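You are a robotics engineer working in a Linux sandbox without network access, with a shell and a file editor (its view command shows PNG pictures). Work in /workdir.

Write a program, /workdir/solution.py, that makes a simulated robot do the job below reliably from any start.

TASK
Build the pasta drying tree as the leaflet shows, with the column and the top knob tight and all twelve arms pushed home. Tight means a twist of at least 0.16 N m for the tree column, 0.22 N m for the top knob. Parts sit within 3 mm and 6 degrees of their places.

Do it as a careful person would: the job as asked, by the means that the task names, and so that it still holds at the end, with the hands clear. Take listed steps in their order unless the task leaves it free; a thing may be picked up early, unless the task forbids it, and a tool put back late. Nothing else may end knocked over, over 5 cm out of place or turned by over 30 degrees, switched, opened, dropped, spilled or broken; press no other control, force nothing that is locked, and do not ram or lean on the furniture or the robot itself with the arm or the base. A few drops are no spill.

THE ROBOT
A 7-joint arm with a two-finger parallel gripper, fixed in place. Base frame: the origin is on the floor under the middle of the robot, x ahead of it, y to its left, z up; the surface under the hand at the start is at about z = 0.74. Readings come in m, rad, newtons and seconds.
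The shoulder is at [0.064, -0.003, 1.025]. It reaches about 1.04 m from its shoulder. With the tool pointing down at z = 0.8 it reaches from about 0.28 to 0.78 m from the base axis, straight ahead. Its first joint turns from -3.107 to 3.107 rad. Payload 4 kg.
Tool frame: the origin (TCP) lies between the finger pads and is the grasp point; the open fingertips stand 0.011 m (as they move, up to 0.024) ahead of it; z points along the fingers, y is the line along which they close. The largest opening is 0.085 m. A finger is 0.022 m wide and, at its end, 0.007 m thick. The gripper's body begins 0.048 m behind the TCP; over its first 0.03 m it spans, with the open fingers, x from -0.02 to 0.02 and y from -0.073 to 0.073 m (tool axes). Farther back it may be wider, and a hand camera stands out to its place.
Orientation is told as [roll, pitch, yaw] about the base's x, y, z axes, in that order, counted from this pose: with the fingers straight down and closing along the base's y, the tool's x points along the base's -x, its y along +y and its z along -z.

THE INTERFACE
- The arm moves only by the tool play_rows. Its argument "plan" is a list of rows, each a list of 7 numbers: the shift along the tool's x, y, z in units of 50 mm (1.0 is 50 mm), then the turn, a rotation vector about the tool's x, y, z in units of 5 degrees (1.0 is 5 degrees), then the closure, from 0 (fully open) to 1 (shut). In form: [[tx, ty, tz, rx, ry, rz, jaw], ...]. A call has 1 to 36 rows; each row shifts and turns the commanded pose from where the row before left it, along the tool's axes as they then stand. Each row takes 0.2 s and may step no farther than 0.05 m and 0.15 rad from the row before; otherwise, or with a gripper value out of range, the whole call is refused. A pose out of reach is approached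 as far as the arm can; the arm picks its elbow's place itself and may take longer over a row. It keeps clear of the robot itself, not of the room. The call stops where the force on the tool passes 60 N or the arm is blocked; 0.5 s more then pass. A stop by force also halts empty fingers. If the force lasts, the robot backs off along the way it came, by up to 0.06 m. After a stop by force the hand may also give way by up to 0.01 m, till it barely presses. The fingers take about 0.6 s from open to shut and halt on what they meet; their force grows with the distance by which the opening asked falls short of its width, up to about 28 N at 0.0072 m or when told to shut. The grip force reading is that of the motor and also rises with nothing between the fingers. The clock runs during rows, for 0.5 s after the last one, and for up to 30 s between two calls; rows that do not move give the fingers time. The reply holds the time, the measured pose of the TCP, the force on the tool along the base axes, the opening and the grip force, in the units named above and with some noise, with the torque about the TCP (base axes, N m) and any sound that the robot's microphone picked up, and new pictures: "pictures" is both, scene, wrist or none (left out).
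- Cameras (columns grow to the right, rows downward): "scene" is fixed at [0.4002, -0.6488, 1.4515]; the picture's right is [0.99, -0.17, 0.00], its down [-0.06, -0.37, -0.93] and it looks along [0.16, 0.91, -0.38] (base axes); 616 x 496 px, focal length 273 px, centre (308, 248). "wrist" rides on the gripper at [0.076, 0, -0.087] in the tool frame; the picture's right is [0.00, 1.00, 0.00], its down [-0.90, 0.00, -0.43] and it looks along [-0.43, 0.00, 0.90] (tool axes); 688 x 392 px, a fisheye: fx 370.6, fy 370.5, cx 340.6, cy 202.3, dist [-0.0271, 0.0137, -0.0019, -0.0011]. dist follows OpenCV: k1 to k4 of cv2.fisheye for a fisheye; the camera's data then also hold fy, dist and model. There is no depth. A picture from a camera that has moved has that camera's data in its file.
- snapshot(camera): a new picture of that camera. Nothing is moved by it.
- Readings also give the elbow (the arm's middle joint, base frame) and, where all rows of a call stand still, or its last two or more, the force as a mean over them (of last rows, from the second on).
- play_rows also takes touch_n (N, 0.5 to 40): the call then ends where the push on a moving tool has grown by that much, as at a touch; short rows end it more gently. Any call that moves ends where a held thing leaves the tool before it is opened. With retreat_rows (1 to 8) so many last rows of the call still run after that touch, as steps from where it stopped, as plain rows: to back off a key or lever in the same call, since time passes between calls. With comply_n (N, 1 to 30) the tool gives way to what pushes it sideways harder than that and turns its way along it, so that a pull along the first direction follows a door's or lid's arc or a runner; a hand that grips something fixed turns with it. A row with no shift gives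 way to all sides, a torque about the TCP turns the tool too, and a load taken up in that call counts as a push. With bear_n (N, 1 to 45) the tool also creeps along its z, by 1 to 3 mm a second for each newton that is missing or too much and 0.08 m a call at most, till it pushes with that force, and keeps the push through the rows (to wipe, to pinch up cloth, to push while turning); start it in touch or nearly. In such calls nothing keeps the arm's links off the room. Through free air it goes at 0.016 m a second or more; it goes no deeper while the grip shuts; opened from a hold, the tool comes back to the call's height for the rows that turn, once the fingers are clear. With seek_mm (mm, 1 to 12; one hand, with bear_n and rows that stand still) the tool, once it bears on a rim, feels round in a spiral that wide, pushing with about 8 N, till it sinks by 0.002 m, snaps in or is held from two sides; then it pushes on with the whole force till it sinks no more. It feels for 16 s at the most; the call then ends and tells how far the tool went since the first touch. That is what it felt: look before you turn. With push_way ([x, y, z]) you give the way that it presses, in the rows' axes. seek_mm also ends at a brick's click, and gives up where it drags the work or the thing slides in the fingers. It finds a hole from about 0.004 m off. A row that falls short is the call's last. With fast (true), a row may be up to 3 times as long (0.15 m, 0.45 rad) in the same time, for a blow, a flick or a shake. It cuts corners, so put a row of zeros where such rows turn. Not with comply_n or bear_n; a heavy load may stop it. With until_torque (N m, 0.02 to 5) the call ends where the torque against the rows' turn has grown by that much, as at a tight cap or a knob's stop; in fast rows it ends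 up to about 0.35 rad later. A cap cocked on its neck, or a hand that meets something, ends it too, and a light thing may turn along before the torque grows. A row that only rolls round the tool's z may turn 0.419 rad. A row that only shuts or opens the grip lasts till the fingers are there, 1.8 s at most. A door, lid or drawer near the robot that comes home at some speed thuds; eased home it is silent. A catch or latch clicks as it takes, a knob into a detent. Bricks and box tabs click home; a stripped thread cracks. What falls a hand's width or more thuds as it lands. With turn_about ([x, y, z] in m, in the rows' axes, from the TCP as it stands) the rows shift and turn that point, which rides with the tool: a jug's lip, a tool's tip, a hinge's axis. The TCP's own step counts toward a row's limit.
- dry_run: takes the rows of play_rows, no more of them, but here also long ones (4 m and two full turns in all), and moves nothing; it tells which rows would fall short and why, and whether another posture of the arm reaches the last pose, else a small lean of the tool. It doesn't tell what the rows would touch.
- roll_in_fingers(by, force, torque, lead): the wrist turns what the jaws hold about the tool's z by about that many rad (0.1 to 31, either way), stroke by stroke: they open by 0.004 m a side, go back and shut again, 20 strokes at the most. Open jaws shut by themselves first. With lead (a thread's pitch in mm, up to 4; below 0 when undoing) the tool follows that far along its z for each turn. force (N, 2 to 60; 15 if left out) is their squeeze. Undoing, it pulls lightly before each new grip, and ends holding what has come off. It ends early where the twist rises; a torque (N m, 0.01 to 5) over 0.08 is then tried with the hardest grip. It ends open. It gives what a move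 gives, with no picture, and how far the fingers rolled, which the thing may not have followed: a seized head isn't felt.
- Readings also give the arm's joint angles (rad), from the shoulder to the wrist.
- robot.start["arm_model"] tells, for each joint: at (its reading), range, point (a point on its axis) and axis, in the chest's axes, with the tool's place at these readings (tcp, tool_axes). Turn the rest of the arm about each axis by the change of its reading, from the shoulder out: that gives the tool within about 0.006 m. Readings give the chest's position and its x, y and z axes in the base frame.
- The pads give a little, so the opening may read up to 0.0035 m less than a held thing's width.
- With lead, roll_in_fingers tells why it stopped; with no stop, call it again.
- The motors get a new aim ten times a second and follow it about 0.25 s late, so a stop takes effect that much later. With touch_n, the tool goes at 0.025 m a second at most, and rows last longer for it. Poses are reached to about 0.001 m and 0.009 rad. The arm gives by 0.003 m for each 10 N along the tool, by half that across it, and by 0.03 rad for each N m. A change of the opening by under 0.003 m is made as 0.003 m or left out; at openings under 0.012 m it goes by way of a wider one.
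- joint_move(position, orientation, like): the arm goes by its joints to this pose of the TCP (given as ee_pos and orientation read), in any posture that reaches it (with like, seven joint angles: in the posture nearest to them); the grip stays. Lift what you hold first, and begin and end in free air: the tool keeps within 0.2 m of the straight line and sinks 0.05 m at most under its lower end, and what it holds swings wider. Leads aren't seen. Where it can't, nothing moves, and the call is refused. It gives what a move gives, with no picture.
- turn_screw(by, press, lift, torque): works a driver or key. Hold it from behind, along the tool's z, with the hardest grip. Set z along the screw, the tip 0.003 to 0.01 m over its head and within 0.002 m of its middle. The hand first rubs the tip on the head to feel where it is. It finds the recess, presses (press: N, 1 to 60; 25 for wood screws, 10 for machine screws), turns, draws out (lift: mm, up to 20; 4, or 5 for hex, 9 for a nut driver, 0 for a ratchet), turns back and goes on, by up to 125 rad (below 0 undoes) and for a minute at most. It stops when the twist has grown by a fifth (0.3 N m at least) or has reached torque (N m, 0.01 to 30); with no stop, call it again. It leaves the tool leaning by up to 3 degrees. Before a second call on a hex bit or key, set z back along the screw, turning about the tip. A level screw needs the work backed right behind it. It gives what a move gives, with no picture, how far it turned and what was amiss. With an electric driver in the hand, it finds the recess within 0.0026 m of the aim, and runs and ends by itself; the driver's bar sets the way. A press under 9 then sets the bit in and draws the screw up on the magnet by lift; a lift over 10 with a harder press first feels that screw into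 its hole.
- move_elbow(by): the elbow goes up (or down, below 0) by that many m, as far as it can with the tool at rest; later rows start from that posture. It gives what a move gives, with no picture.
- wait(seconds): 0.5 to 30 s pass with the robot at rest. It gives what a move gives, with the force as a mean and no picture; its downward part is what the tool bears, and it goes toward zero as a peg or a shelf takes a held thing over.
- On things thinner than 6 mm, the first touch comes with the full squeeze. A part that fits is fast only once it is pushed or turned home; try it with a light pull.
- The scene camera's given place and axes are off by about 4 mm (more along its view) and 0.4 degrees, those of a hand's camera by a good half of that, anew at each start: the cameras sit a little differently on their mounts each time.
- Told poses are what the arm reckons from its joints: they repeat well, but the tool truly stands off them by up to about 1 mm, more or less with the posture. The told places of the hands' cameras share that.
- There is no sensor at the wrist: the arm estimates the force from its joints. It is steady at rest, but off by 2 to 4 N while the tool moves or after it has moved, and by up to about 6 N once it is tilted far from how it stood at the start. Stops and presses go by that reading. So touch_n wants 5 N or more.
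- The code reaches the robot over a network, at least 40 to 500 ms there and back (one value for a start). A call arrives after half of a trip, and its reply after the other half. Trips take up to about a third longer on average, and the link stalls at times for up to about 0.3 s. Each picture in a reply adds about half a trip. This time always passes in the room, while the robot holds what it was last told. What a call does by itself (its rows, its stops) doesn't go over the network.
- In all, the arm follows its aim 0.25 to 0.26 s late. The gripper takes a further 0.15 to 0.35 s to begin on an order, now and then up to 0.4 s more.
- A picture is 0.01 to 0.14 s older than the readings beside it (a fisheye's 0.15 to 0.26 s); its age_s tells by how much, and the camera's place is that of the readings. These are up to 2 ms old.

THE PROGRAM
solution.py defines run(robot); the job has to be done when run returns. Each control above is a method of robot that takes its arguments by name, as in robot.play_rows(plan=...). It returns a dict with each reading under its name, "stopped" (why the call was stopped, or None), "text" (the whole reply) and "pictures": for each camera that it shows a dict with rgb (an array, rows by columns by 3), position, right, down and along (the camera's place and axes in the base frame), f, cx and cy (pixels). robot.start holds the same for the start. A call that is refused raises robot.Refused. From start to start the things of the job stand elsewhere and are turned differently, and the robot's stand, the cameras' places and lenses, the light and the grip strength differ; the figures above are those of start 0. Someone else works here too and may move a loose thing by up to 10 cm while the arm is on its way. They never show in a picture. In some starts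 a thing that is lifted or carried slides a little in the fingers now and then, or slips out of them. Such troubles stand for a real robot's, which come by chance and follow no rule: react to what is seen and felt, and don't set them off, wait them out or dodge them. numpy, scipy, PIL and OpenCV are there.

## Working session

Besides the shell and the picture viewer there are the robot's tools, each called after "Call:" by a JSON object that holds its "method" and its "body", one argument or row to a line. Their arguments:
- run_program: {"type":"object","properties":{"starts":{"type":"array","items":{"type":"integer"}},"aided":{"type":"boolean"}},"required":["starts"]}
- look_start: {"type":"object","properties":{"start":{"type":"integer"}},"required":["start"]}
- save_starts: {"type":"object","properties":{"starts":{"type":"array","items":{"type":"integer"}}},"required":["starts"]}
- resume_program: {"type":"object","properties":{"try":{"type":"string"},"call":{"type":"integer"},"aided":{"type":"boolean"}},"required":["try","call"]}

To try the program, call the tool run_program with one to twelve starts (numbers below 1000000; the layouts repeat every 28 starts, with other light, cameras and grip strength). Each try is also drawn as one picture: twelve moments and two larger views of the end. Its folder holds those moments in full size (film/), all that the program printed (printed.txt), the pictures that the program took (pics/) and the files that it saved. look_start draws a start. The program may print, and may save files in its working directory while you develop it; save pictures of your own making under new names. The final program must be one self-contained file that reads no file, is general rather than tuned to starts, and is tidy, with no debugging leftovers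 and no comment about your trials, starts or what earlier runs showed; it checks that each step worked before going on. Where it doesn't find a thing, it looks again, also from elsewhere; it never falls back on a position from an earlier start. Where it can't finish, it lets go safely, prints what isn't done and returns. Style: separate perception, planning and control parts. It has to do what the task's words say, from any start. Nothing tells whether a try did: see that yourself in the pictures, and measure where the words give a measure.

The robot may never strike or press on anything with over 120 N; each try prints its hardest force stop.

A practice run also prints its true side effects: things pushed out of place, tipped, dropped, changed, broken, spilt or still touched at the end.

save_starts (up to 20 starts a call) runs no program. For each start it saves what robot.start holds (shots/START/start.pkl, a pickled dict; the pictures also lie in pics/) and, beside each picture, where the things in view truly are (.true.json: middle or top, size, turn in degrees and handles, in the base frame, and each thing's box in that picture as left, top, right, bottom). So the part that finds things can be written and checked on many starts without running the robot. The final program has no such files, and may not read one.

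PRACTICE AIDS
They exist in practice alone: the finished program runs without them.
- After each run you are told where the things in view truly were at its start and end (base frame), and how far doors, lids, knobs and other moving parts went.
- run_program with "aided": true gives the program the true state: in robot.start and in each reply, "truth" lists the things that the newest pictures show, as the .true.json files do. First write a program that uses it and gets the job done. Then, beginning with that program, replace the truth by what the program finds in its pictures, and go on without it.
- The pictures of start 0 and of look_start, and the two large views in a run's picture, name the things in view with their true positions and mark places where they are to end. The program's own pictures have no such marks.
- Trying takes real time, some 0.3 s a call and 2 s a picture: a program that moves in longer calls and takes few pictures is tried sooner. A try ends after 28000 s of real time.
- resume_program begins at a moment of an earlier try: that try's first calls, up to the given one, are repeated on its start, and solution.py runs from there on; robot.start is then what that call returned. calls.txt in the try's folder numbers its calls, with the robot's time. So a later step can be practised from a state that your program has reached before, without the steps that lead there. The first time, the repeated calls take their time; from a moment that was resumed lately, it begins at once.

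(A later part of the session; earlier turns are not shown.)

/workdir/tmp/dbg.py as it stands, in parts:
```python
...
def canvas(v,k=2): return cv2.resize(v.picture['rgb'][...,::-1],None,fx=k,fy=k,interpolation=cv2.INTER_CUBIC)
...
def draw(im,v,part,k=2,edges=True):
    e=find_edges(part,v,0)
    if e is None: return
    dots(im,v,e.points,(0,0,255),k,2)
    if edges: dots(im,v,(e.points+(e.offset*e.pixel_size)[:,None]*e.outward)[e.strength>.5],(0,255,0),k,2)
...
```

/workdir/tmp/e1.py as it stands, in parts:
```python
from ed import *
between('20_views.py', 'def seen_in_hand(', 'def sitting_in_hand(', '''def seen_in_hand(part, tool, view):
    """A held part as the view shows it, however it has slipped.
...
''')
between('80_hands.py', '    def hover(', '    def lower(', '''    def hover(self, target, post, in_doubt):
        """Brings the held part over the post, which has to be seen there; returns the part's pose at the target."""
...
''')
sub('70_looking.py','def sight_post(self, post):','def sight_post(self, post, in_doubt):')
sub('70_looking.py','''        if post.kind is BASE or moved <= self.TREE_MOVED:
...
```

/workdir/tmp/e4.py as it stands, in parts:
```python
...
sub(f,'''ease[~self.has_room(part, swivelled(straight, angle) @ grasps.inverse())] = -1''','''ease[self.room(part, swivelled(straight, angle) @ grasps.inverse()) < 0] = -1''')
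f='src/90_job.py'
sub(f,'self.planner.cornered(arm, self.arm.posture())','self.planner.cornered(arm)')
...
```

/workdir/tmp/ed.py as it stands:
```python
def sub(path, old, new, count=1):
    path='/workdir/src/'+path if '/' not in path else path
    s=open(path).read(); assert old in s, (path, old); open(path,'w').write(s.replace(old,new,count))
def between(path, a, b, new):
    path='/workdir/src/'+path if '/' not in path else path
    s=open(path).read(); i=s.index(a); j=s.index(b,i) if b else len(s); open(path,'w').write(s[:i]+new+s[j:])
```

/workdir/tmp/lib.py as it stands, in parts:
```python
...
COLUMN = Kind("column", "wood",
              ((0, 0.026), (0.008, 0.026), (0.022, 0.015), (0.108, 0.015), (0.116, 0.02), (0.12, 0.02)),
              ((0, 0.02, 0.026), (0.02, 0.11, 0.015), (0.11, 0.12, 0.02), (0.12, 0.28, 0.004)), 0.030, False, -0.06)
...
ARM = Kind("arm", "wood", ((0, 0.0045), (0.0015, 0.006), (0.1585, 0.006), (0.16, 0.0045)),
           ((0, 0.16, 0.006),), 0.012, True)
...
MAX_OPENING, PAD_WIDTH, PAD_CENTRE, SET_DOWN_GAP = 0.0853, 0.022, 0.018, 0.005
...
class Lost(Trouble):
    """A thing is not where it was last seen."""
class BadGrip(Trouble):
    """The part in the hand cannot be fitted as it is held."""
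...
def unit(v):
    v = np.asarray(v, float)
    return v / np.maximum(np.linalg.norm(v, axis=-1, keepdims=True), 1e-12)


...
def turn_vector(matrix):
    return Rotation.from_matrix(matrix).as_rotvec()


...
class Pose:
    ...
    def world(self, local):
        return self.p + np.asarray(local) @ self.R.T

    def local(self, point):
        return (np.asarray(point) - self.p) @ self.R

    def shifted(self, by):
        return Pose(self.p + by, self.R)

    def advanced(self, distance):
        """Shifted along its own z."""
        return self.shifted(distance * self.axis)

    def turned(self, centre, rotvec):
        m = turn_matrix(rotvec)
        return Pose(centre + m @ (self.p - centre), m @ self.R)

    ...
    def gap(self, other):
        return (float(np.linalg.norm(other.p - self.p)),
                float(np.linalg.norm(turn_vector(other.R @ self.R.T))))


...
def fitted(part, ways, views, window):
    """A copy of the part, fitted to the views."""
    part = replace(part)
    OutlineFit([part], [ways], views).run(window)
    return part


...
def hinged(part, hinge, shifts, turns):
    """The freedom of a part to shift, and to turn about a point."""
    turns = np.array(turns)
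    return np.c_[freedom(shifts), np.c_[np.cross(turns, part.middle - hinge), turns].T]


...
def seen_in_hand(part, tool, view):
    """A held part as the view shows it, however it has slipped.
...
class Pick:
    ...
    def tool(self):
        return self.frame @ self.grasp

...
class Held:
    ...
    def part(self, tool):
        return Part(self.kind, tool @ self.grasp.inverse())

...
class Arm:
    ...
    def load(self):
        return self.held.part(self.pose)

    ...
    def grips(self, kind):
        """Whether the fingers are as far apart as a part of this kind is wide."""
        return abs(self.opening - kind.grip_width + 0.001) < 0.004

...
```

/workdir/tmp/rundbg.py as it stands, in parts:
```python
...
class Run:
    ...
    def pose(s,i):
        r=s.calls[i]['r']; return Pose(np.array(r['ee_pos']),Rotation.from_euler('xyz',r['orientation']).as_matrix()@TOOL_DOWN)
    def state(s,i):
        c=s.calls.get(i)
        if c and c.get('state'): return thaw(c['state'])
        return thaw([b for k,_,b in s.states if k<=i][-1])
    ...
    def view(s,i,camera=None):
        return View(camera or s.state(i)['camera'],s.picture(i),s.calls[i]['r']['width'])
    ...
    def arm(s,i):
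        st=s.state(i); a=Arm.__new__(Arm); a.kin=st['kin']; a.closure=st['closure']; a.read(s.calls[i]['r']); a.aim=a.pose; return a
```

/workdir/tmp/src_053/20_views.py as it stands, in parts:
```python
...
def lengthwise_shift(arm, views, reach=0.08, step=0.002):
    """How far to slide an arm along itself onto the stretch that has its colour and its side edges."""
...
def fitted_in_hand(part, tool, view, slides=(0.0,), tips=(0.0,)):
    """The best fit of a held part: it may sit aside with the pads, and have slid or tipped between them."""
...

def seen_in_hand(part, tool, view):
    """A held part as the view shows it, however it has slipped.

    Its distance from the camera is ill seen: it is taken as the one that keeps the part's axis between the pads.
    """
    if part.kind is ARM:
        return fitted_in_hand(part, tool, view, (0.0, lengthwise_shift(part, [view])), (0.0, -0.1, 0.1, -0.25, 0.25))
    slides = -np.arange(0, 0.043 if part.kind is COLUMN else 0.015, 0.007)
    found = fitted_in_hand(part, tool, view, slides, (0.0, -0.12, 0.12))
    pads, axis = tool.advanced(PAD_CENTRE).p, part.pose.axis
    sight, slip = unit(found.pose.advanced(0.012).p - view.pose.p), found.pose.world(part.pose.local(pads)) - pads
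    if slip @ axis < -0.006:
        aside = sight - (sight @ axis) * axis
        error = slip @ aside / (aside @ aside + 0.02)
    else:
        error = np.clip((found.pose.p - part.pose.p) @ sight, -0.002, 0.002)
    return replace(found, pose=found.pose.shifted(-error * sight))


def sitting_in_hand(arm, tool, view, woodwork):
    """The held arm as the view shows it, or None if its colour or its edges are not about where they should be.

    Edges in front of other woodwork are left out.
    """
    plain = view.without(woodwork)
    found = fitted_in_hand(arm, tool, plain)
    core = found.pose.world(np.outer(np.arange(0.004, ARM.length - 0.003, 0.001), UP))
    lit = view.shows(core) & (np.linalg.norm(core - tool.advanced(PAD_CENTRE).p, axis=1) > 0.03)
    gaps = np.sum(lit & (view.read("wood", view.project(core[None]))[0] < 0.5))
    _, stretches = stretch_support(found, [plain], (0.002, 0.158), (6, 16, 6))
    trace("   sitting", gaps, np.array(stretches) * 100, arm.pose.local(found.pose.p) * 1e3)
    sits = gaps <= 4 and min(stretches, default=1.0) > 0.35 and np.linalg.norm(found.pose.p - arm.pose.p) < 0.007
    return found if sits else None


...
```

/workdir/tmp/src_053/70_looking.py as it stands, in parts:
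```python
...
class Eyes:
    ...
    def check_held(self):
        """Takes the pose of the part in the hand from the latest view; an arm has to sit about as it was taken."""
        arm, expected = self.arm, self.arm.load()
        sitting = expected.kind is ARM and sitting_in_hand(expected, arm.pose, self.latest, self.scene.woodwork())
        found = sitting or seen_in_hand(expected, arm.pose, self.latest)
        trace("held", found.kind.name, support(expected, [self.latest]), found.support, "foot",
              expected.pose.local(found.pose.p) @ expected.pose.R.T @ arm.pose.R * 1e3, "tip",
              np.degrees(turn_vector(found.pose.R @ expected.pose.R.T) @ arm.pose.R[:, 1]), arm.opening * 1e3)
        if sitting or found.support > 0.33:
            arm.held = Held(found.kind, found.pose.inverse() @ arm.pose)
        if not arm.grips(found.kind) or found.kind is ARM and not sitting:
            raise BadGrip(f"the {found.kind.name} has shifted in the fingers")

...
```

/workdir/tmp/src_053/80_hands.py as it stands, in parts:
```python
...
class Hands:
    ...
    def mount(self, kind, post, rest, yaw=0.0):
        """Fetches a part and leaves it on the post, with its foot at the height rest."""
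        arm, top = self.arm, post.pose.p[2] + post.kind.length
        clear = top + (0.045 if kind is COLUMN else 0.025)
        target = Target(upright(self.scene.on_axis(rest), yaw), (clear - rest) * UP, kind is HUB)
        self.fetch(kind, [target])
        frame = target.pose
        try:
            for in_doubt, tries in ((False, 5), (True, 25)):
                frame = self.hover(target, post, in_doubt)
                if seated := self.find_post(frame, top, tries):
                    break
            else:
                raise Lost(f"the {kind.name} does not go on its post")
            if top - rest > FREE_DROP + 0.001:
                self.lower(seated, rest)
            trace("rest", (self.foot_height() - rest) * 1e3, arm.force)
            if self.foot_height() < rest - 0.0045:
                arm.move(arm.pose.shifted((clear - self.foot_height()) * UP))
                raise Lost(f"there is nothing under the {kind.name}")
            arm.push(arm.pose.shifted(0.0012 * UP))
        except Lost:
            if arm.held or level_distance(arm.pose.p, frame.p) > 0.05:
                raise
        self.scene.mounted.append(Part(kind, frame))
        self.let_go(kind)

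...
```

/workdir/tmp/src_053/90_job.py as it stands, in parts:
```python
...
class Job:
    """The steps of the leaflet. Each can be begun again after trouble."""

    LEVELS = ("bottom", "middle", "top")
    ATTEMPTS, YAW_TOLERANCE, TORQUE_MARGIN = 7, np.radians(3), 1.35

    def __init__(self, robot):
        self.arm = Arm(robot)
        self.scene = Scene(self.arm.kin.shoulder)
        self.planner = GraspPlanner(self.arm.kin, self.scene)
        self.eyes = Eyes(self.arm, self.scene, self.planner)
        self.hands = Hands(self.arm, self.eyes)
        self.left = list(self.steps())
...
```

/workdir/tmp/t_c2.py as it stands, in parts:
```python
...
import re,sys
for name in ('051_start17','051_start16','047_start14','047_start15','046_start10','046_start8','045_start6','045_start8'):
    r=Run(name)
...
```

Call:
{"method": "run_program", "body": {
  "starts": [22,23]
}}

```text
start 22: the program ran to its end; ended at 1526 s after 607 calls; force stops 0; side effects: none; picture: runs/055_start22/film.png
truly, at the start (base frame, m): marble base middle [0.389, 0.347, 0.759], turned -48.0 degrees; arm hub middle [0.093, 0.548, 0.754], turned -60.0 degrees; tree spacer middle [0.523, 0.418, 0.75], turned -42.0 degrees; drying arm middle [0.159, 0.674, 0.762], turned 53.0 degrees; drying arm middle [0.142, 0.774, 0.746], turned -137.0 degrees; drying arm middle [0.228, 0.622, 0.762], turned 53.0 degrees; drying arm middle [0.263, 0.595, 0.762], turned 53.0 degrees; arm hub middle [0.299, 0.229, 0.754], turned -33.0 degrees; tree spacer middle [0.569, 0.059, 0.75], turned 148.0 degrees; drying arm middle [0.296, 0.57, 0.762], turned 53.0 degrees; drying arm middle [0.484, 0.541, 0.746], turned 7.0 degrees; drying arm middle [0.709, -0.03, 0.746],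 turned 67.0 degrees; drying arm middle [0.619, 0.355, 0.746], turned 156.0 degrees; arm hub middle [0.193, 0.385, 0.754], turned 121.0 degrees; tree spacer middle [0.494, 0.037, 0.75], turned 119.0 degrees; drying arm middle [0.69, 0.372, 0.746], turned -46.0 degrees
truly, at the end (base frame, m): marble base middle [0.39, 0.347, 0.759], turned -48.0 degrees; arm hub middle [0.39, 0.346, 0.994], turned -90.0 degrees; drying arm middle [0.469, 0.304, 0.941], turned 152.0 degrees; drying arm middle [0.3, 0.346, 0.989], turned 180.0 degrees; drying arm middle [0.31, 0.386, 0.941], turned -26.0 degrees; drying arm middle [0.437, 0.27, 0.894], turned -58.0 degrees; arm hub middle [0.39, 0.346, 0.898], turned -59.0 degrees; tree spacer middle [0.39, 0.346, 1.018], turned 178.0 degrees; drying arm middle [0.468, 0.391, 0.893], turned 29.0 degrees; drying arm middle [0.315, 0.296, 0.893], turned 35.0 degrees; drying arm middle [0.349, 0.266, 0.942], turned 64.0 degrees; drying arm middle [0.392, 0.436, 0.989], turned 89.0 degrees; arm hub middle [0.39, 0.346, 0.946], turned -119.0 degrees; drying arm middle [0.391, 0.257, 0.989], turned 90.0 degrees; drying arm middle [0.342, 0.422, 0.893], turned -57.0 degrees; drying arm middle [0.48, 0.348, 0.991], turned -179.0 degrees
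Trouble while fitting arm 2 of the top hub: the arm has left the fingers.
Trouble while fitting arm 4 of the top hub: the arm has left the fingers.
The tree is built.

start 23: the program ran to its end; ended at 1661 s after 620 calls; force stops 0; side effects: none; picture: runs/055_start23/film.png
truly, at the start (base frame, m): marble base middle [0.439, 0.228, 0.759], turned 44.0 degrees; arm hub middle [0.028, 0.549, 0.754], turned 53.0 degrees; tree spacer middle [0.331, 0.292, 0.75], turned 178.0 degrees; drying arm middle [0.081, 0.62, 0.746], turned -56.0 degrees; drying arm middle [0.405, 0.637, 0.746], turned -36.0 degrees; drying arm middle [0.127, 0.736, 0.746], turned 69.0 degrees; drying arm middle [0.24, 0.4, 0.746], turned -180.0 degrees; arm hub middle [0.109, 0.484, 0.754], turned -148.0 degrees; tree spacer middle [0.553, 0.039, 0.75], turned 161.0 degrees; drying arm middle [0.333, 0.542, 0.762], turned 39.0 degrees; drying arm middle [0.361, 0.509, 0.762], turned 39.0 degrees; drying arm middle [0.649, 0.22, 0.752], turned 137.0 degrees; drying arm middle [0.549, 0.416, 0.746], turned -149.0 degrees; arm hub middle [0.464, 0.44, 0.754], turned -18.0 degrees; tree spacer middle [0.599, 0.106, 0.75], turned -156.0 degrees; drying arm middle [0.868, 0.081, 0.746], turned -149.0 degrees
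truly, at the end (base frame, m): marble base middle [0.44, 0.227, 0.759], turned 42.0 degrees; arm hub middle [0.44, 0.227, 0.946], turned -155.0 degrees; drying arm middle [0.4, 0.307, 0.942], turned -63.0 degrees; drying arm middle [0.365, 0.277, 0.989], turned 146.0 degrees; drying arm middle [0.481, 0.148, 0.941], turned 117.0 degrees; drying arm middle [0.529, 0.221, 0.895], turned 176.0 degrees; arm hub middle [0.44, 0.228, 0.994], turned 147.0 degrees; tree spacer middle [0.44, 0.227, 1.018], turned -167.0 degrees; drying arm middle [0.519, 0.268, 0.942], turned 28.0 degrees; drying arm middle [0.436, 0.138, 0.893], turned -92.0 degrees; drying arm middle [0.35, 0.235, 0.894], turned 175.0 degrees; drying arm middle [0.447, 0.316, 0.894], turned -95.0 degrees; arm hub middle [0.439, 0.227, 0.898], turned 86.0 degrees; drying arm middle [0.393, 0.151, 0.991], turned -122.0 degrees; drying arm middle [0.489, 0.302, 0.99], turned -124.0 degrees; drying arm middle [0.359, 0.19, 0.941], turned 25.0 degrees
Trouble while setting the column on its stud: the column does not go on its post.
Trouble while setting the column on its stud: the base was not found.
Trouble while setting the column on its stud: the column is no longer where it was seen.
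The tree is built.
```

```bash
cd /workdir && sed -n 1,75p runs/055_start23/trace.txt | cut -c1-200; echo; grep -E "TROUBLE|!|shove" runs/055_start22/trace.txt | cut -c1-220;
```

```text
[0 0s c0] STEP looking over the table
[17 33s c1] stock c0.93 h1.00 h1.00 h1.00 s0.93 s0.92 s0.89 k1.00 a0.99 a0.99 a0.98 a0.98 a0.98 a0.98 a0.96 a0.93 a0.90 a0.90 a0.89 a0.85
[29 76s c19] stock c0.90 h1.00 h0.99 h0.97 s0.96 s0.95 s0.90 k0.90 a1.00 a1.00 a0.98 a0.98 a0.98 a0.96 a0.93 a0.90 a0.89 a0.86 a0.83 a0.81
[29 76s c19] STEP setting the column on its stud
[29 76s c19] pick column 1.54 lean 0.85 [ 8.8  0.  70.7]
[31 102s c41]    sighted column 0.86 [-2.2  0.3 -0.5]
[31 102s c41] refit column 0.90 [-1.4 -1.4  0. ] [0.6073 0.3538 0.88  ]
[31 102s c41]    anew 1.55 52.00 lean 0.85 [ 8.8  0.  70.7]
[37 113s c41] held column 0.12 0.88 foot [16.8  1.   5.2] tip 6.93 30.00
[37 113s c41]    sighted base 0.98 [ 0.2 -0.2 -0. ]
[39 116s c41] peck [0. 0. 0.] 4.14 [-1.6 -2.7  2.7]
[42 120s c41] held column 0.80 0.88 foot [0.4 0.4 0.1] tip -0.17 30.00
[42 120s c41]    sighted base 0.99 [ 0.2 -0.2  0.4]
[44 123s c41] peck [0. 0. 0.] 3.60 [-1.4 -2.3  2.8]
[45 125s c41] TROUBLE the column does not go on its post
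[62 155s c41] TROUBLE the base was not found
[78 183s c43] stock h1.00 h1.00 h0.99 s0.96 s0.94 s0.88 k1.00 a1.00 a1.00 a0.99 a0.96 a0.93 a0.93 a0.89 a0.87 a0.85 a0.81 a0.75 a0.65
[84 213s c59] pick column 1.55 lean 0.85 [ 8.8  0.  70.7]
[86 216s c60]    sighted column 0.63 [-2.3 11.2  0.6]
[86 216s c60] TROUBLE the column is no longer where it was seen
[102 241s c60] stock c0.88 h1.00 h1.00 h0.99 s0.90 s0.89 s0.84 k1.00 a1.00 a0.98 a0.98 a0.97 a0.97 a0.94 a0.92 a0.91 a0.90 a0.90 a0.85 a0.83
[102 241s c60] pick column 1.55 lean 0.85 [ 8.8  0.  70.7]
[104 265s c76]    sighted column 0.80 [ 1.7  0.5 -0.1]
[104 265s c76] refit column 0.88 [-1.3 -0.8  0. ] [0.6061 0.4133 0.88  ]
[104 265s c76]    anew 1.55 52.00 lean 0.85 [ 8.8  0.  70.7]
[111 278s c77] held column 0.62 0.83 foot [-0.4  0.3 -2. ] tip 0.31 30.00
[111 278s c77]    sighted base 0.99 [0.5 0.6 0. ]
[113 282s c77] peck [ 0. -0.  0.] -7.08 [2.  1.  2.1]
[113 282s c77] rest 1.42 [2.  1.  2.1]
[117 287s c77]    sighted column 0.82 [-0.1  1.  -0.5]
[117 287s c77]    sighted tree 0.82 [-0.1  1.2 -0.5]
[117 287s c77] STEP screwing the column tight
[121 363s c77] rolled 12.01 False [0.4396 0.2279 1.0366]
[122 411s c77] rolled 12.01 False [0.4392 0.2273 1.0346]
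[123 452s c77]    ! roll_in_fingers stopped: the twist at the wrist rose to the torque asked for
[123 452s c77] rolled 3.61 True [0.44   0.2271 1.0344]
[130 471s c78] tighten 0.58 stopped in row 16: the torque grew by the amount asked; the commanded pose is now the measured one [-0.25, 0.32, 0.04] [2.7 0.3 1.5]
[134 478s c78] tighten 0.03 stopped in row 3: the torque grew by the amount asked; the commanded pose is now the measured one [-0.22, 0.02, 0.04] [1.6 0.8 0.9]
[138 483s c78] tighten 0.03 stopped in row 3: the torque grew by the amount asked; the commanded pose is now the measured one [-0.17, 0.02, 0.11] [1.7 1.3 1.8]
[144 494s c78]    sighted tree 0.86 [ 0.1 -0.7  0.2]
[144 494s c78]    sighted tree 0.83 [ 1.  -0.9  0.7]
[144 494s c78] tree [ 0.6912 -0.5302  0.    ] [0.4404 0.2264 0.74  ]
[144 494s c78] STEP fitting the bottom hub
[144 494s c78] pick hub 0.81 lean 0.95 [13.   0.  24.6]
[149 514s c88]    sighted hub 0.95 [-0.2  1.2 -1. ]
[149 514s c88]    sighted hub 0.74 [ 0.3  1.2 -1. ]
[149 514s c88] refit hub 1.00 [0.123  0.2362 0.    ] [0.4639 0.4404 0.754 ]
[149 514s c88]    anew 0.83 78.00 lean 0.95 [13.   0.  24.6]
[149 514s c88]    yaw -18.06 0.31 71.94
[156 536s c90] held hub 0.62 0.87 foot [-0.4  0.8 -0.3] tip 0.57 56.90
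[156 536s c90]    sighted rod 0.00 [0. 0. 0.]
[160 548s c90]    sighted tree 0.95 [-0.  -0.5  0.8]
[160 548s c90]    sighted tree 0.93 [ 0.1 -0.4  0.7]
[160 548s c90] tree [ 0.0084 -0.0426  0.    ] [0.4404 0.2264 0.74  ]
[164 561s c91] peck [0. 0. 0.] -14.64 [1.3 2.6 0.9]
[165 568s c91] rest 1.86 [2.2 2.6 1.4]
[169 574s c91]    sighted hub 0.82 [-0.4  0.8 -0.9]
[169 574s c91]    sighted tree 0.85 [-0.4  0.9 -1. ]
[169 574s c91]    yaw -2.66 0.19 87.34
[169 574s c91] STEP fitting the bottom spacer
[169 574s c91] pick spacer 1.32 lean 0.80 [10.7  0.  28.5]
[171 582s c93]    sighted spacer 1.00 [ 0.8  1.5 -0.3]
[171 582s c93] refit spacer 0.89 [0.3472 0.5827 0.    ] [0.3314 0.292  0.75  ]
[171 582s c93]    anew 1.34 50.00 lean 0.80 [10.7  0.  28.5]
[177 596s c94] held spacer 0.82 0.96 foot [-0.4  1.1 -0.3] tip 0.02 28.10
[177 596s c94]    sighted rod 0.89 [ 0.5  0.4 -0.2]
[179 599s c94] peck [0. 0. 0.] -15.22 [-1.  -1.8  2.3]
[180 605s c94] rest 0.59 [-1.6 -2.1  2.6]
[184 611s c94]    sighted spacer 0.84 [0.3 1.7 0.1]
[184 611s c94]    sighted tree 0.92 [-0.1  0.3  0. ]
[184 611s c94] STEP fitting the middle hub
[184 611s c94] pick hub 1.28 lean 0.80 [ 7.9  0.  25.8]
[189 625s c94]    sighted hub 0.76 [ 0.8  2.  -1.1]
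[189 625s c94]    sighted hub 0.79 [-0.2  0.7 -0.8]
[189 625s c94] refit hub 1.00 [0.4878 0.3591 0.    ] [0.0283 0.5495 0.754 ]

[58 307s c45]    ! roll_in_fingers stopped: the twist at the wrist rose to the torque asked for
[218 823s c68]    ! roll_in_fingers stopped: the twist at the wrist rose to the torque asked for
[462 1254s c99]    ! play_rows stopped in row 7: the held thing left the tool
[462 1254s c99] TROUBLE the arm has left the fingers
[550 1421s c112]    ! play_rows stopped in row 5: the held thing left the tool
[550 1421s c112] TROUBLE the arm has left the fingers
```

View /workdir/runs/055_start23/film.png

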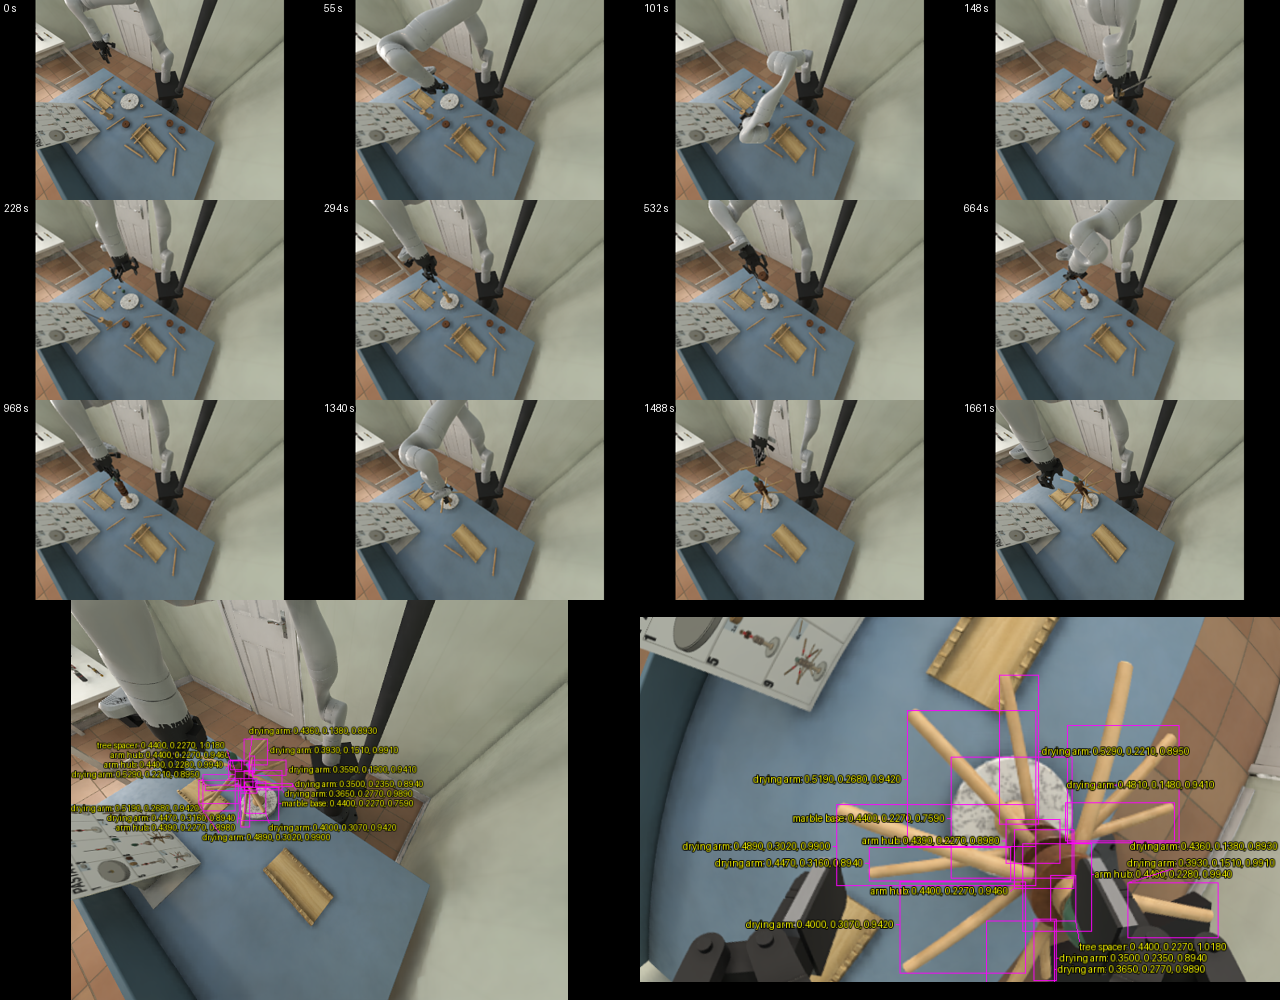

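```bash
cd /workdir/tmp && cat > t_c3.py <<'EOF'
from rundbg import *
ims=[]
for name,i in (('055_start23',37),('051_start17',41),('055_start23',111)):
    r=Run(name); st=r.state(i); v=r.view(i); tool=r.pose(i); exp=st['held'].part(tool)
    f=seen_in_hand(exp,tool,v)
    print(name,i,'exp',exp.pose.p,exp.pose.axis,'found',f.pose.p,f.pose.axis,f.support,'tool axis',tool.axis,'cam',v.pose.p)
    pads=tool.advanced(PAD_CENTRE).p; across=tool.R[:,1]
    for tip in (-0.2,-0.1,0,0.1,0.2):
        row=[]
        for slide in np.arange(0,-0.045,-0.005):
            g=replace(exp,pose=exp.pose.turned(pads,tip*across)); g.pose=g.pose.advanced(slide)
            h=fitted(g,hinged(g,pads,[0.001*across,0.0005*np.cross(across,g.pose.axis),0.003*g.pose.axis],[0.02*across]),[v],0.005)
            row.append('%.2f/%5.1f/%4.1f'%(h.support,1e3*(h.pose.world(exp.pose.local(pads))-pads)@h.pose.axis,np.degrees(turn_vector(h.pose.R@exp.pose.R.T)@across)))
        print(tip,' '.join(row))
    c=canvas(v); draw(c,v,f); ims.append(c[200:,350:1050])
cv2.imwrite("o.png",np.hstack(ims))
EOF
python3 t_c3.py
```

```text
055_start23 37 exp [0.4396 0.2273 0.8238] [ 0.0022 -0.0011  1.    ] found [0.4368 0.234  0.8077] [ 0.0629 -0.1054  0.9924] 0.8787974561955243 tool axis [ 0.3766 -0.6485 -0.6615] cam [0.3773 0.3346 0.8943]
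-0.2 0.28/  6.3/-11.3 0.24/ -4.1/-11.0 0.24/-10.7/-11.1 0.28/-17.5/-10.4 0.29/-26.2/-10.3 0.27/-27.1/-10.7 0.26/-28.0/-11.3 0.25/-35.2/-11.1 0.23/-37.1/-11.9
-0.1 0.28/  2.5/-5.4 0.33/ -2.6/-5.3 0.32/-16.8/-5.0 0.43/-22.4/-2.1 0.45/-22.5/-2.4 0.37/-23.8/-3.5 0.33/-25.5/-4.7 0.34/-27.4/-5.9 0.31/-29.5/-6.9
0 0.35/ -1.0/ 0.3 0.39/ -6.3/ 0.2 0.84/-19.0/ 2.6 0.83/-19.1/ 2.6 0.81/-19.2/ 2.4 0.80/-19.4/ 2.1 0.79/-19.6/ 1.9 0.67/-20.1/ 1.3 0.32/-39.5/ 0.3
0.1 0.35/ -4.5/ 5.6 0.42/ -9.0/ 5.8 0.95/-17.3/ 5.5 0.93/-17.5/ 5.3 0.92/-17.8/ 5.2 0.91/-18.0/ 5.0 0.47/-23.5/ 5.0 0.32/-34.7/ 5.3 0.30/-38.7/ 5.4
0.2 0.29/ -5.4/11.3 0.30/-10.2/11.1 0.60/-14.8/10.7 0.73/-15.7/10.4 0.73/-15.8/10.2 0.74/-16.1/ 9.9 0.28/-28.8/10.9 0.31/-32.5/10.9 0.32/-40.0/11.0
051_start17 41 exp [0.4567 0.069  0.8051] [-0.0119  0.0001  0.9999] found [0.4581 0.0696 0.781 ] [-0.0119 -0.0075  0.9999] 0.7707478542450349 tool axis [ 0.0088 -0.7513 -0.6599] cam [0.4572 0.1883 0.8764]
-0.2 0.25/  2.0/-11.3 0.28/ -5.8/-11.2 0.40/-12.5/-10.6 0.32/-14.9/-11.0 0.27/-16.7/-11.6 0.38/-22.8/-10.6 0.50/-26.2/-3.5 0.54/-26.2/-3.4 0.52/-26.3/-3.8
-0.1 0.30/  1.7/-5.6 0.30/ -2.2/-5.7 0.32/ -5.5/-5.7 0.71/-26.2/-0.9 0.71/-26.2/-1.1 0.72/-26.2/-1.3 0.40/-29.9/-4.2 0.35/-31.9/-5.3 0.71/-26.2/-1.8
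0 0.30/ -2.6/-0.1 0.35/ -6.7/-0.3 0.36/-10.5/-0.2 0.92/-23.2/ 2.4 0.91/-23.3/ 2.3 0.67/-26.2/-0.1 0.67/-26.2/-0.1 0.67/-26.2/-0.1 0.73/-26.0/-0.1
0.1 0.16/  0.6/ 5.6 0.33/ -8.0/ 4.8 0.87/-21.4/ 5.0 0.88/-21.7/ 4.7 0.87/-22.0/ 4.5 0.59/-26.4/ 2.3 0.64/-26.3/ 2.1 0.92/-22.8/ 4.0 0.31/-40.0/ 5.3
0.2 0.19/ -5.9/11.5 0.15/ -6.4/11.5 0.37/-18.9/10.4 0.40/-19.2/10.1 0.47/-19.6/ 9.6 0.54/-20.1/ 8.9 0.36/-27.9/10.2 0.18/-33.1/11.0 0.19/-40.0/11.2
055_start23 111 exp [0.4396 0.2268 0.8224] [ 0. -0.  1.] found [0.4399 0.2256 0.824 ] [-0.0027  0.0046  1.    ] 0.8322996051881976 tool axis [-0.3777  0.6548 -0.6547] cam [0.5018 0.1204 0.8918]
-0.2 0.37/ -2.8/-10.6 0.35/ -3.1/-10.7 0.29/ -3.7/-11.1 0.24/ -5.0/-11.9 0.28/ -6.6/-12.8 0.25/ -8.9/-14.0 0.09/-35.0/-10.2 0.10/-37.6/-10.7 0.10/-39.5/-11.5
-0.1 0.43/ -0.5/-4.7 0.43/ -0.6/-4.8 0.41/ -0.7/-4.9 0.40/ -0.9/-5.2 0.38/ -1.4/-5.6 0.12/-28.7/-4.9 0.11/-30.1/-5.6 0.15/-40.7/-4.6 0.12/-41.9/-5.2
0 0.79/  1.0/ 1.2 0.80/  1.0/ 1.2 0.79/  0.9/ 1.1 0.25/-11.8/ 0.2 0.19/-23.6/ 0.5 0.19/-24.0/ 0.2 0.19/-24.2/ 0.2 0.13/-33.4/-0.2 0.15/-40.0/ 0.1
0.1 0.84/  1.4/ 5.0 0.84/  1.3/ 5.0 0.83/  1.2/ 4.9 0.22/-20.0/ 6.1 0.21/-20.3/ 5.8 0.19/-21.2/ 5.4 0.16/-28.2/ 5.5 0.14/-29.1/ 5.4 0.16/-40.0/ 5.7
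0.2 0.63/  1.5/11.1 0.62/  1.5/11.0 0.28/-11.9/11.4 0.19/-18.2/11.5 0.17/-18.7/11.3 0.17/-28.5/11.5 0.15/-31.2/11.3 0.16/-35.0/11.4 0.18/-40.0/11.3
```

View /workdir/tmp/o.png

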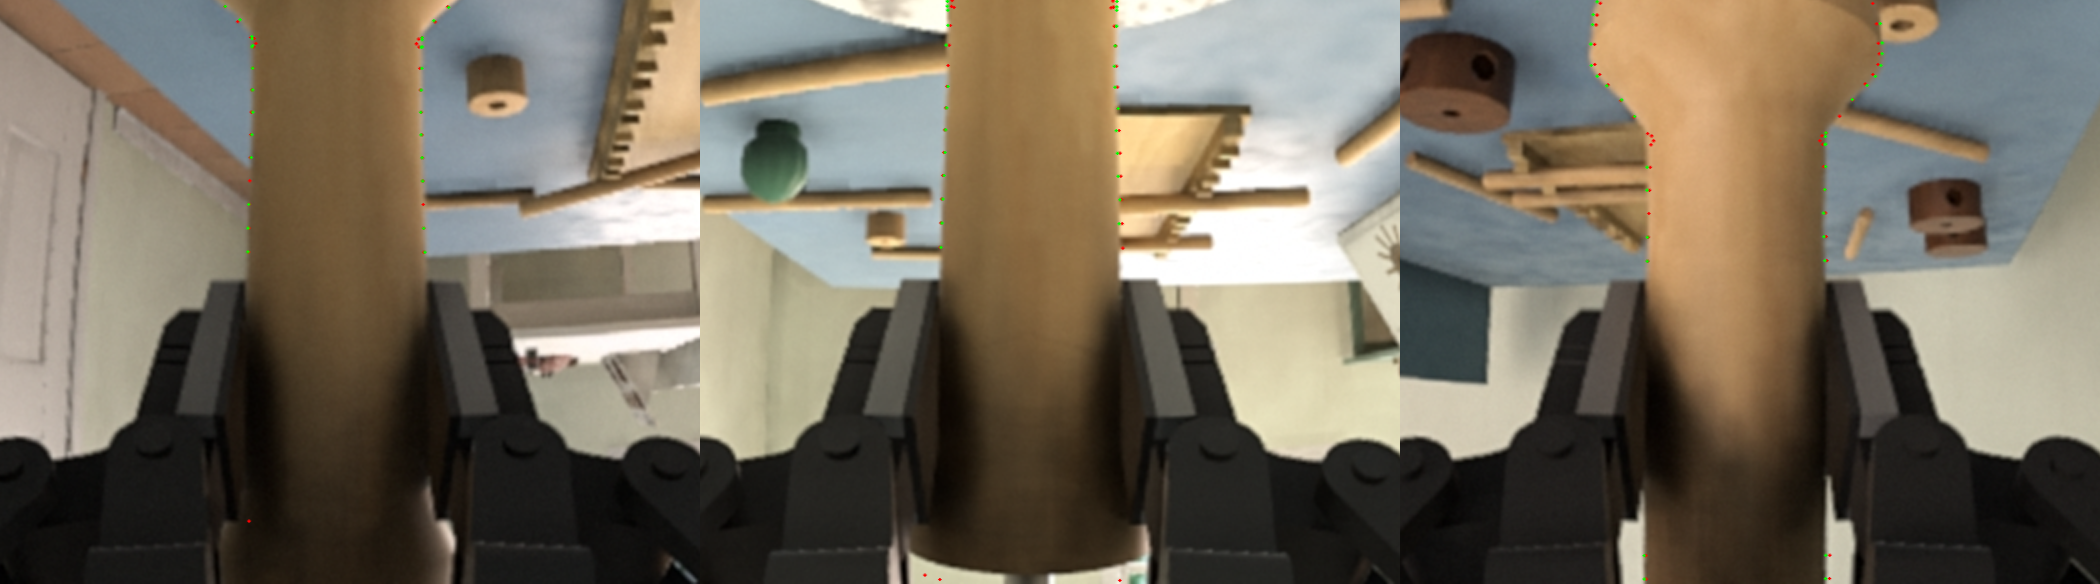

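```bash
cd /workdir && cat > tmp/e3.py <<'EOF'
from ed import *
between('20_views.py', 'def seen_in_hand(', 'def sitting_in_hand(', '''def seen_in_hand(part, tool, view):
    """A held part as the view shows it, however it has slipped; small changes along the line of sight are not believed."""
    if part.kind is ARM:
        return fitted_in_hand(part, tool, view, (0.0, lengthwise_shift(part, [view])), (0.0, -0.1, 0.1, -0.25, 0.25))
    slides = -np.arange(0, 0.036 if part.kind is COLUMN else 0.015, 0.007)
    found = fitted_in_hand(part, tool, view, slides, (0.0,) if part.kind is COLUMN else (0.0, -0.12, 0.12))
    sight = unit(part.pose.advanced(0.012).p - view.pose.p)
    found.pose = found.pose.shifted(-sight * np.clip((found.pose.p - part.pose.p) @ sight, -0.002, 0.002))
    return found


''')
sub('70_looking.py','''        """Takes the pose of the part in the hand from the latest view; an arm has to sit about as it was taken."""''','''        """Takes the pose of the part in the hand from the latest view; it has to sit about as it was taken."""''')
sub('70_looking.py','''        if not arm.grips(found.kind) or found.kind is ARM and not sitting:
''','''        slipped = not sitting if found.kind is ARM else arm.load().pose.gap(expected.pose)[0] > 0.007
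        if slipped or not arm.grips(found.kind):
''')
sub('80_hands.py','''raise Lost(f"the {kind.name} does not go on its post")''','''raise BadGrip(f"the {kind.name} does not go on its post")''')
sub('90_job.py','TORQUE_MARGIN = 7,','TORQUE_MARGIN = 10,')
EOF
cd tmp && python3 e3.py && cd .. && ./build.sh && cd tmp && python3 t_c3.py | grep exp; cat > t_d1.py <<'EOF'
from rundbg import *
import sys
r=Run(sys.argv[1])
for k in map(int,sys.argv[2:]):
    for i in range(k-5,k+1):
        c=r.calls[i]; print(i,c['n'],c['k'],c['rows'],c['r']['ee_pos'],c['r']['width'],c['r']['force'],c['r']['stopped'])
    print()
EOF
python3 t_d1.py 055_start22 462 550; awk '/STEP fitting arm 2 of the top/,/STEP fitting arm 3 of the top/' ../runs/055_start22/trace.txt | grep -v press | cut -c1-160;  awk '/STEP fitting arm 4 of the top/,/STEP checking/' ../runs/055_start22/trace.txt | grep -v press | cut -c1-160
```

```text
055_start23 37 exp [0.4396 0.2273 0.8238] [ 0.0022 -0.0011  1.    ] found [0.4367 0.2341 0.8081] [ 0.0065 -0.0086  0.9999] 0.9550593515179799 tool axis [ 0.3766 -0.6485 -0.6615] cam [0.3773 0.3346 0.8943]
051_start17 41 exp [0.4567 0.069  0.8051] [-0.0119  0.0001  0.9999] found [0.4581 0.0757 0.7849] [-0.0119 -0.0075  0.9999] 0.7707478542450349 tool axis [ 0.0088 -0.7513 -0.6599] cam [0.4572 0.1883 0.8764]
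055_start23 111 exp [0.4396 0.2268 0.8224] [ 0. -0.  1.] found [0.44   0.2256 0.824 ] [-0.0027  0.0046  1.    ] 0.8322996051881976 tool axis [-0.3777  0.6548 -0.6547] cam [0.5018 0.1204 0.8918]
457 play_rows {} 5 [0.782, 0.276, 0.8344] 0.0257 [0.2, 0.8, -2.2] None
458 play_rows {'pictures': 'wrist'} 1 [0.7819, 0.2762, 0.8347] 0.0257 [0.2, 0.7, -2.2] None
459 play_rows {} 4 [0.8035, 0.2569, 0.7927] 0.0257 [0.0, 1.7, -1.3] None
460 play_rows {'touch_n': 9} 7 [0.817, 0.2474, 0.7682] 0.0257 [-0.8, 0.6, -0.8] None
461 play_rows {} 1 [0.8171, 0.2474, 0.7682] 0.0116 [-0.6, 0.7, -0.7] None
462 play_rows {} 7 [0.8166, 0.2477, 0.8273] 0.0 [0.4, 0.8, -2.1] stopped in row 7: the held thing left the tool; the commanded pose is now the measured one

545 play_rows {'pictures': 'wrist'} 1 [0.7824, 0.2622, 0.8397] 0.0264 [-1.1, 0.1, -2.4] None
546 play_rows {} 3 [0.7643, 0.2879, 0.8407] 0.0264 [-1.2, 1.4, -2.2] None
547 play_rows {} 4 [0.7815, 0.2743, 0.7952] 0.0264 [-0.7, 1.6, -2.4] None
548 play_rows {'touch_n': 9} 7 [0.7909, 0.2653, 0.7677] 0.0264 [0.6, -0.2, -1.7] None
549 play_rows {} 1 [0.7909, 0.2654, 0.768] 0.0116 [0.4, -0.2, -1.3] None
550 play_rows {} 7 [0.7909, 0.2657, 0.809] 0.0 [-0.6, 1.7, -3.0] stopped in row 5: the held thing left the tool; the commanded pose is now the measured one

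[454 1238s c97] STEP fitting arm 2 of the top hub
[454 1238s c97] pick arm 1.23 lean 0.97 [21.9  0.  93.8]
[458 1248s c99] refit arm 1.00 [-0.4122 -1.2905  0.    ] [0.8274 0.2385 0.746 ]
[458 1248s c99]    anew 1.23 26.00 lean 0.97 [21.9  0.  93.8]
[462 1254s c99]    ! play_rows stopped in row 7: the held thing left the tool
[462 1254s c99] TROUBLE the arm has left the fingers
[484 1296s c101]    sighted tree 0.64 [ 0.3  2.2 -0.3]
[484 1296s c101]    sighted tree 0.85 [ 0.9  1.6 -0.2]
[484 1296s c101] tree [ 1.0134 -0.0792  0.    ] [0.3908 0.346  0.74  ]
[484 1296s c101]    yaw 41.36 0.01 73.15
[484 1296s c101]    yaw -28.04 0.00 34.03
[484 1296s c101]    yaw -0.26 0.48 0.35
[484 1296s c101] stock a0.94 a0.86 a0.84
[484 1296s c101] pick arm 1.54 lean 1.37 [17.2  0.  84.9]
[488 1311s c109] refit arm 1.00 [ 2.4  2.2 -6. ] [0.6917 0.371  0.746 ]
[488 1311s c109]    anew 0.74 26.00 lean 1.27 [22.2  0.  87.2]
[493 1318s c109]    sitting 0 [100. 100.] [-0.8  0.9  0.9]
[493 1318s c109] held arm 0.57 0.99 foot [1.  0.9 0.5] tip 0.35 11.60
[495 1327s c110]    sitting 0 [100.   98.3 100. ] [ 0.2 -0.6  0.9]
[495 1327s c110] held arm 0.51 0.99 foot [ 0.8 -0.6 -0.4] tip -0.24 11.60
[495 1327s c110]    sighted tree 0.83 [ 1.   1.9 -1.1]
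[495 1327s c110]    hole 0.54 0.93 0.50 1.20
[497 1331s c110] probe [0. 0. 0.]
[505 1342s c110]    hanging 0.65 0.04 3.59 -0.18
[505 1342s c110] STEP fitting arm 3 of the top hub
[540 1401s c112] STEP fitting arm 4 of the top hub
[540 1401s c112] pick arm 1.01 lean 1.12 [22.3  0.  90.7]
[545 1413s c112] refit arm 1.00 [-1.2724 -1.2288  0.    ] [0.8231 0.2402 0.746 ]
[545 1413s c112]    anew 1.08 26.00 lean 1.12 [ 22.3   0.  120.7]
[550 1421s c112]    ! play_rows stopped in row 5: the held thing left the tool
[550 1421s c112] TROUBLE the arm has left the fingers
[571 1463s c114]    sighted tree 0.74 [-0.5  1.8 -0.5]
[571 1463s c114]    sighted tree 0.69 [ 0.1  1.2 -0.8]
[571 1463s c114] tree [-0.1083 -0.4943  0.    ] [0.3903 0.3458 0.74  ]
[571 1463s c114]    yaw -37.84 0.01 83.95
[571 1463s c114]    yaw -33.37 0.01 28.70
[571 1463s c114]    yaw 9.25 0.03 8.15
[571 1463s c114] stock a0.97
[571 1463s c114] pick arm 1.43 lean 1.37 [21.7  0.  84.9]
[576 1476s c119] refit arm 1.00 [ 0.1  0.8 -2.9] [0.8215 0.2415 0.746 ]
[576 1476s c119]    anew 1.23 26.00 lean 1.12 [ 22.3   0.  120.7]
[582 1486s c119]    sitting 0 [100. 100. 100.] [ 0.4 -0.4 -0.4]
[582 1486s c119] held arm 1.00 1.00 foot [-0.5 -0.4 -0.2] tip -0.33 11.60
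[584 1493s c119]    sitting 0 [100.   91.8] [-1.3 -0.5  1.2]
[584 1493s c119] held arm 0.63 0.96 foot [ 1.6 -0.5  0.6] tip 0.35 11.60
[584 1493s c119]    sighted tree 0.90 [-0.3  0.8 -0.8]
[584 1493s c119]    hole 0.52 0.88 1.50 0.80
[586 1498s c120] probe [0. 0. 0.]
[599 1514s c120]    hanging 0.79 -1.18 3.12 0.89
[599 1514s c120] STEP checking that all arms are home
```

```bash
cd /workdir && for r in runs/04[5-9]_* runs/05*; do [ -f $r/trace.txt ] && awk -v r=$r '/anew/{a=$0} /pick /{p=$0} /left the tool|left the fingers|not in its hole/{ if ($0 ~ /TROUBLE/) print r, $0, " <- ", a}' $r/trace.txt; done | cut -c1-220; echo; for r in runs/04[5-9]_* runs/05*; do [ -f $r/trace.txt ] && grep -h "anew .* 26.00 lean" $r/trace.txt; done | sed 's/.*lean//' | sort | uniq -c | sort -k2,2n
```

```text
runs/047_start15 [591 1524s c92] TROUBLE the arm is not in its hole  <-  [547 1449s c91]    anew -0.12 26.00 lean 2.02 [ 22.3   0.  134.3]
runs/053_start19 [141 494s c62] TROUBLE the hub has left the fingers  <-  [137 486s c62]    anew 1.52 78.00 lean 0.65 [ 6.7  0.  26.6]
runs/053_start19 [246 710s c102] TROUBLE the knob has left the fingers  <-  [242 703s c101]    anew 1.54 56.00 lean 0.00 [-0.   0.  32.4]
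runs/053_start19 [425 1235s c134] TROUBLE the arm has left the fingers  <-  [421 1228s c134]    anew 1.60 26.00 lean 1.37 [17.2  0.  84.9]
runs/053_start19 [455 1297s c150] TROUBLE the arm has left the fingers  <-  [451 1290s c150]    anew 1.60 26.00 lean 1.37 [17.2  0.  84.9]
runs/054_start21 [199 616s c75] TROUBLE the knob has left the fingers  <-  [194 607s c75]    anew 1.47 56.00 lean 0.25 [ 3.8  0.  32.8]
runs/055_start22 [462 1254s c99] TROUBLE the arm has left the fingers  <-  [458 1248s c99]    anew 1.23 26.00 lean 0.97 [21.9  0.  93.8]
runs/055_start22 [550 1421s c112] TROUBLE the arm has left the fingers  <-  [545 1413s c112]    anew 1.08 26.00 lean 1.12 [ 22.3   0.  120.7]

      2  0.97 [21.9  0.  93.8]
      1  1.12 [ 22.3   0.  155.7]
      2  1.12 [ 22.3   0.  135.7]
      2  1.12 [17.8  0.  90.7]
      2  1.12 [22.3  0.  90.7]
      6  1.12 [ 22.3   0.  120.7]
      2  1.27 [ 17.7   0.  102.2]
      4  1.27 [ 22.2   0.  102.2]
      7  1.27 [22.2  0.  87.2]
      8  1.27 [ 22.2   0.  117.2]
      1  1.37 [ 21.7   0.  149.9]
     42  1.37 [17.2  0.  84.9]
     64  1.37 [21.7  0.  84.9]
      1  1.47 [21.   0.  82.4]
      1  1.57 [ 20.   0. 110.]
      1  1.57 [ 20.   0. 145.]
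      1  1.57 [20.  0. 95.]
      1  2.02 [ 22.3   0.  134.3]
      1  2.02 [22.3  0.  69.3]
```

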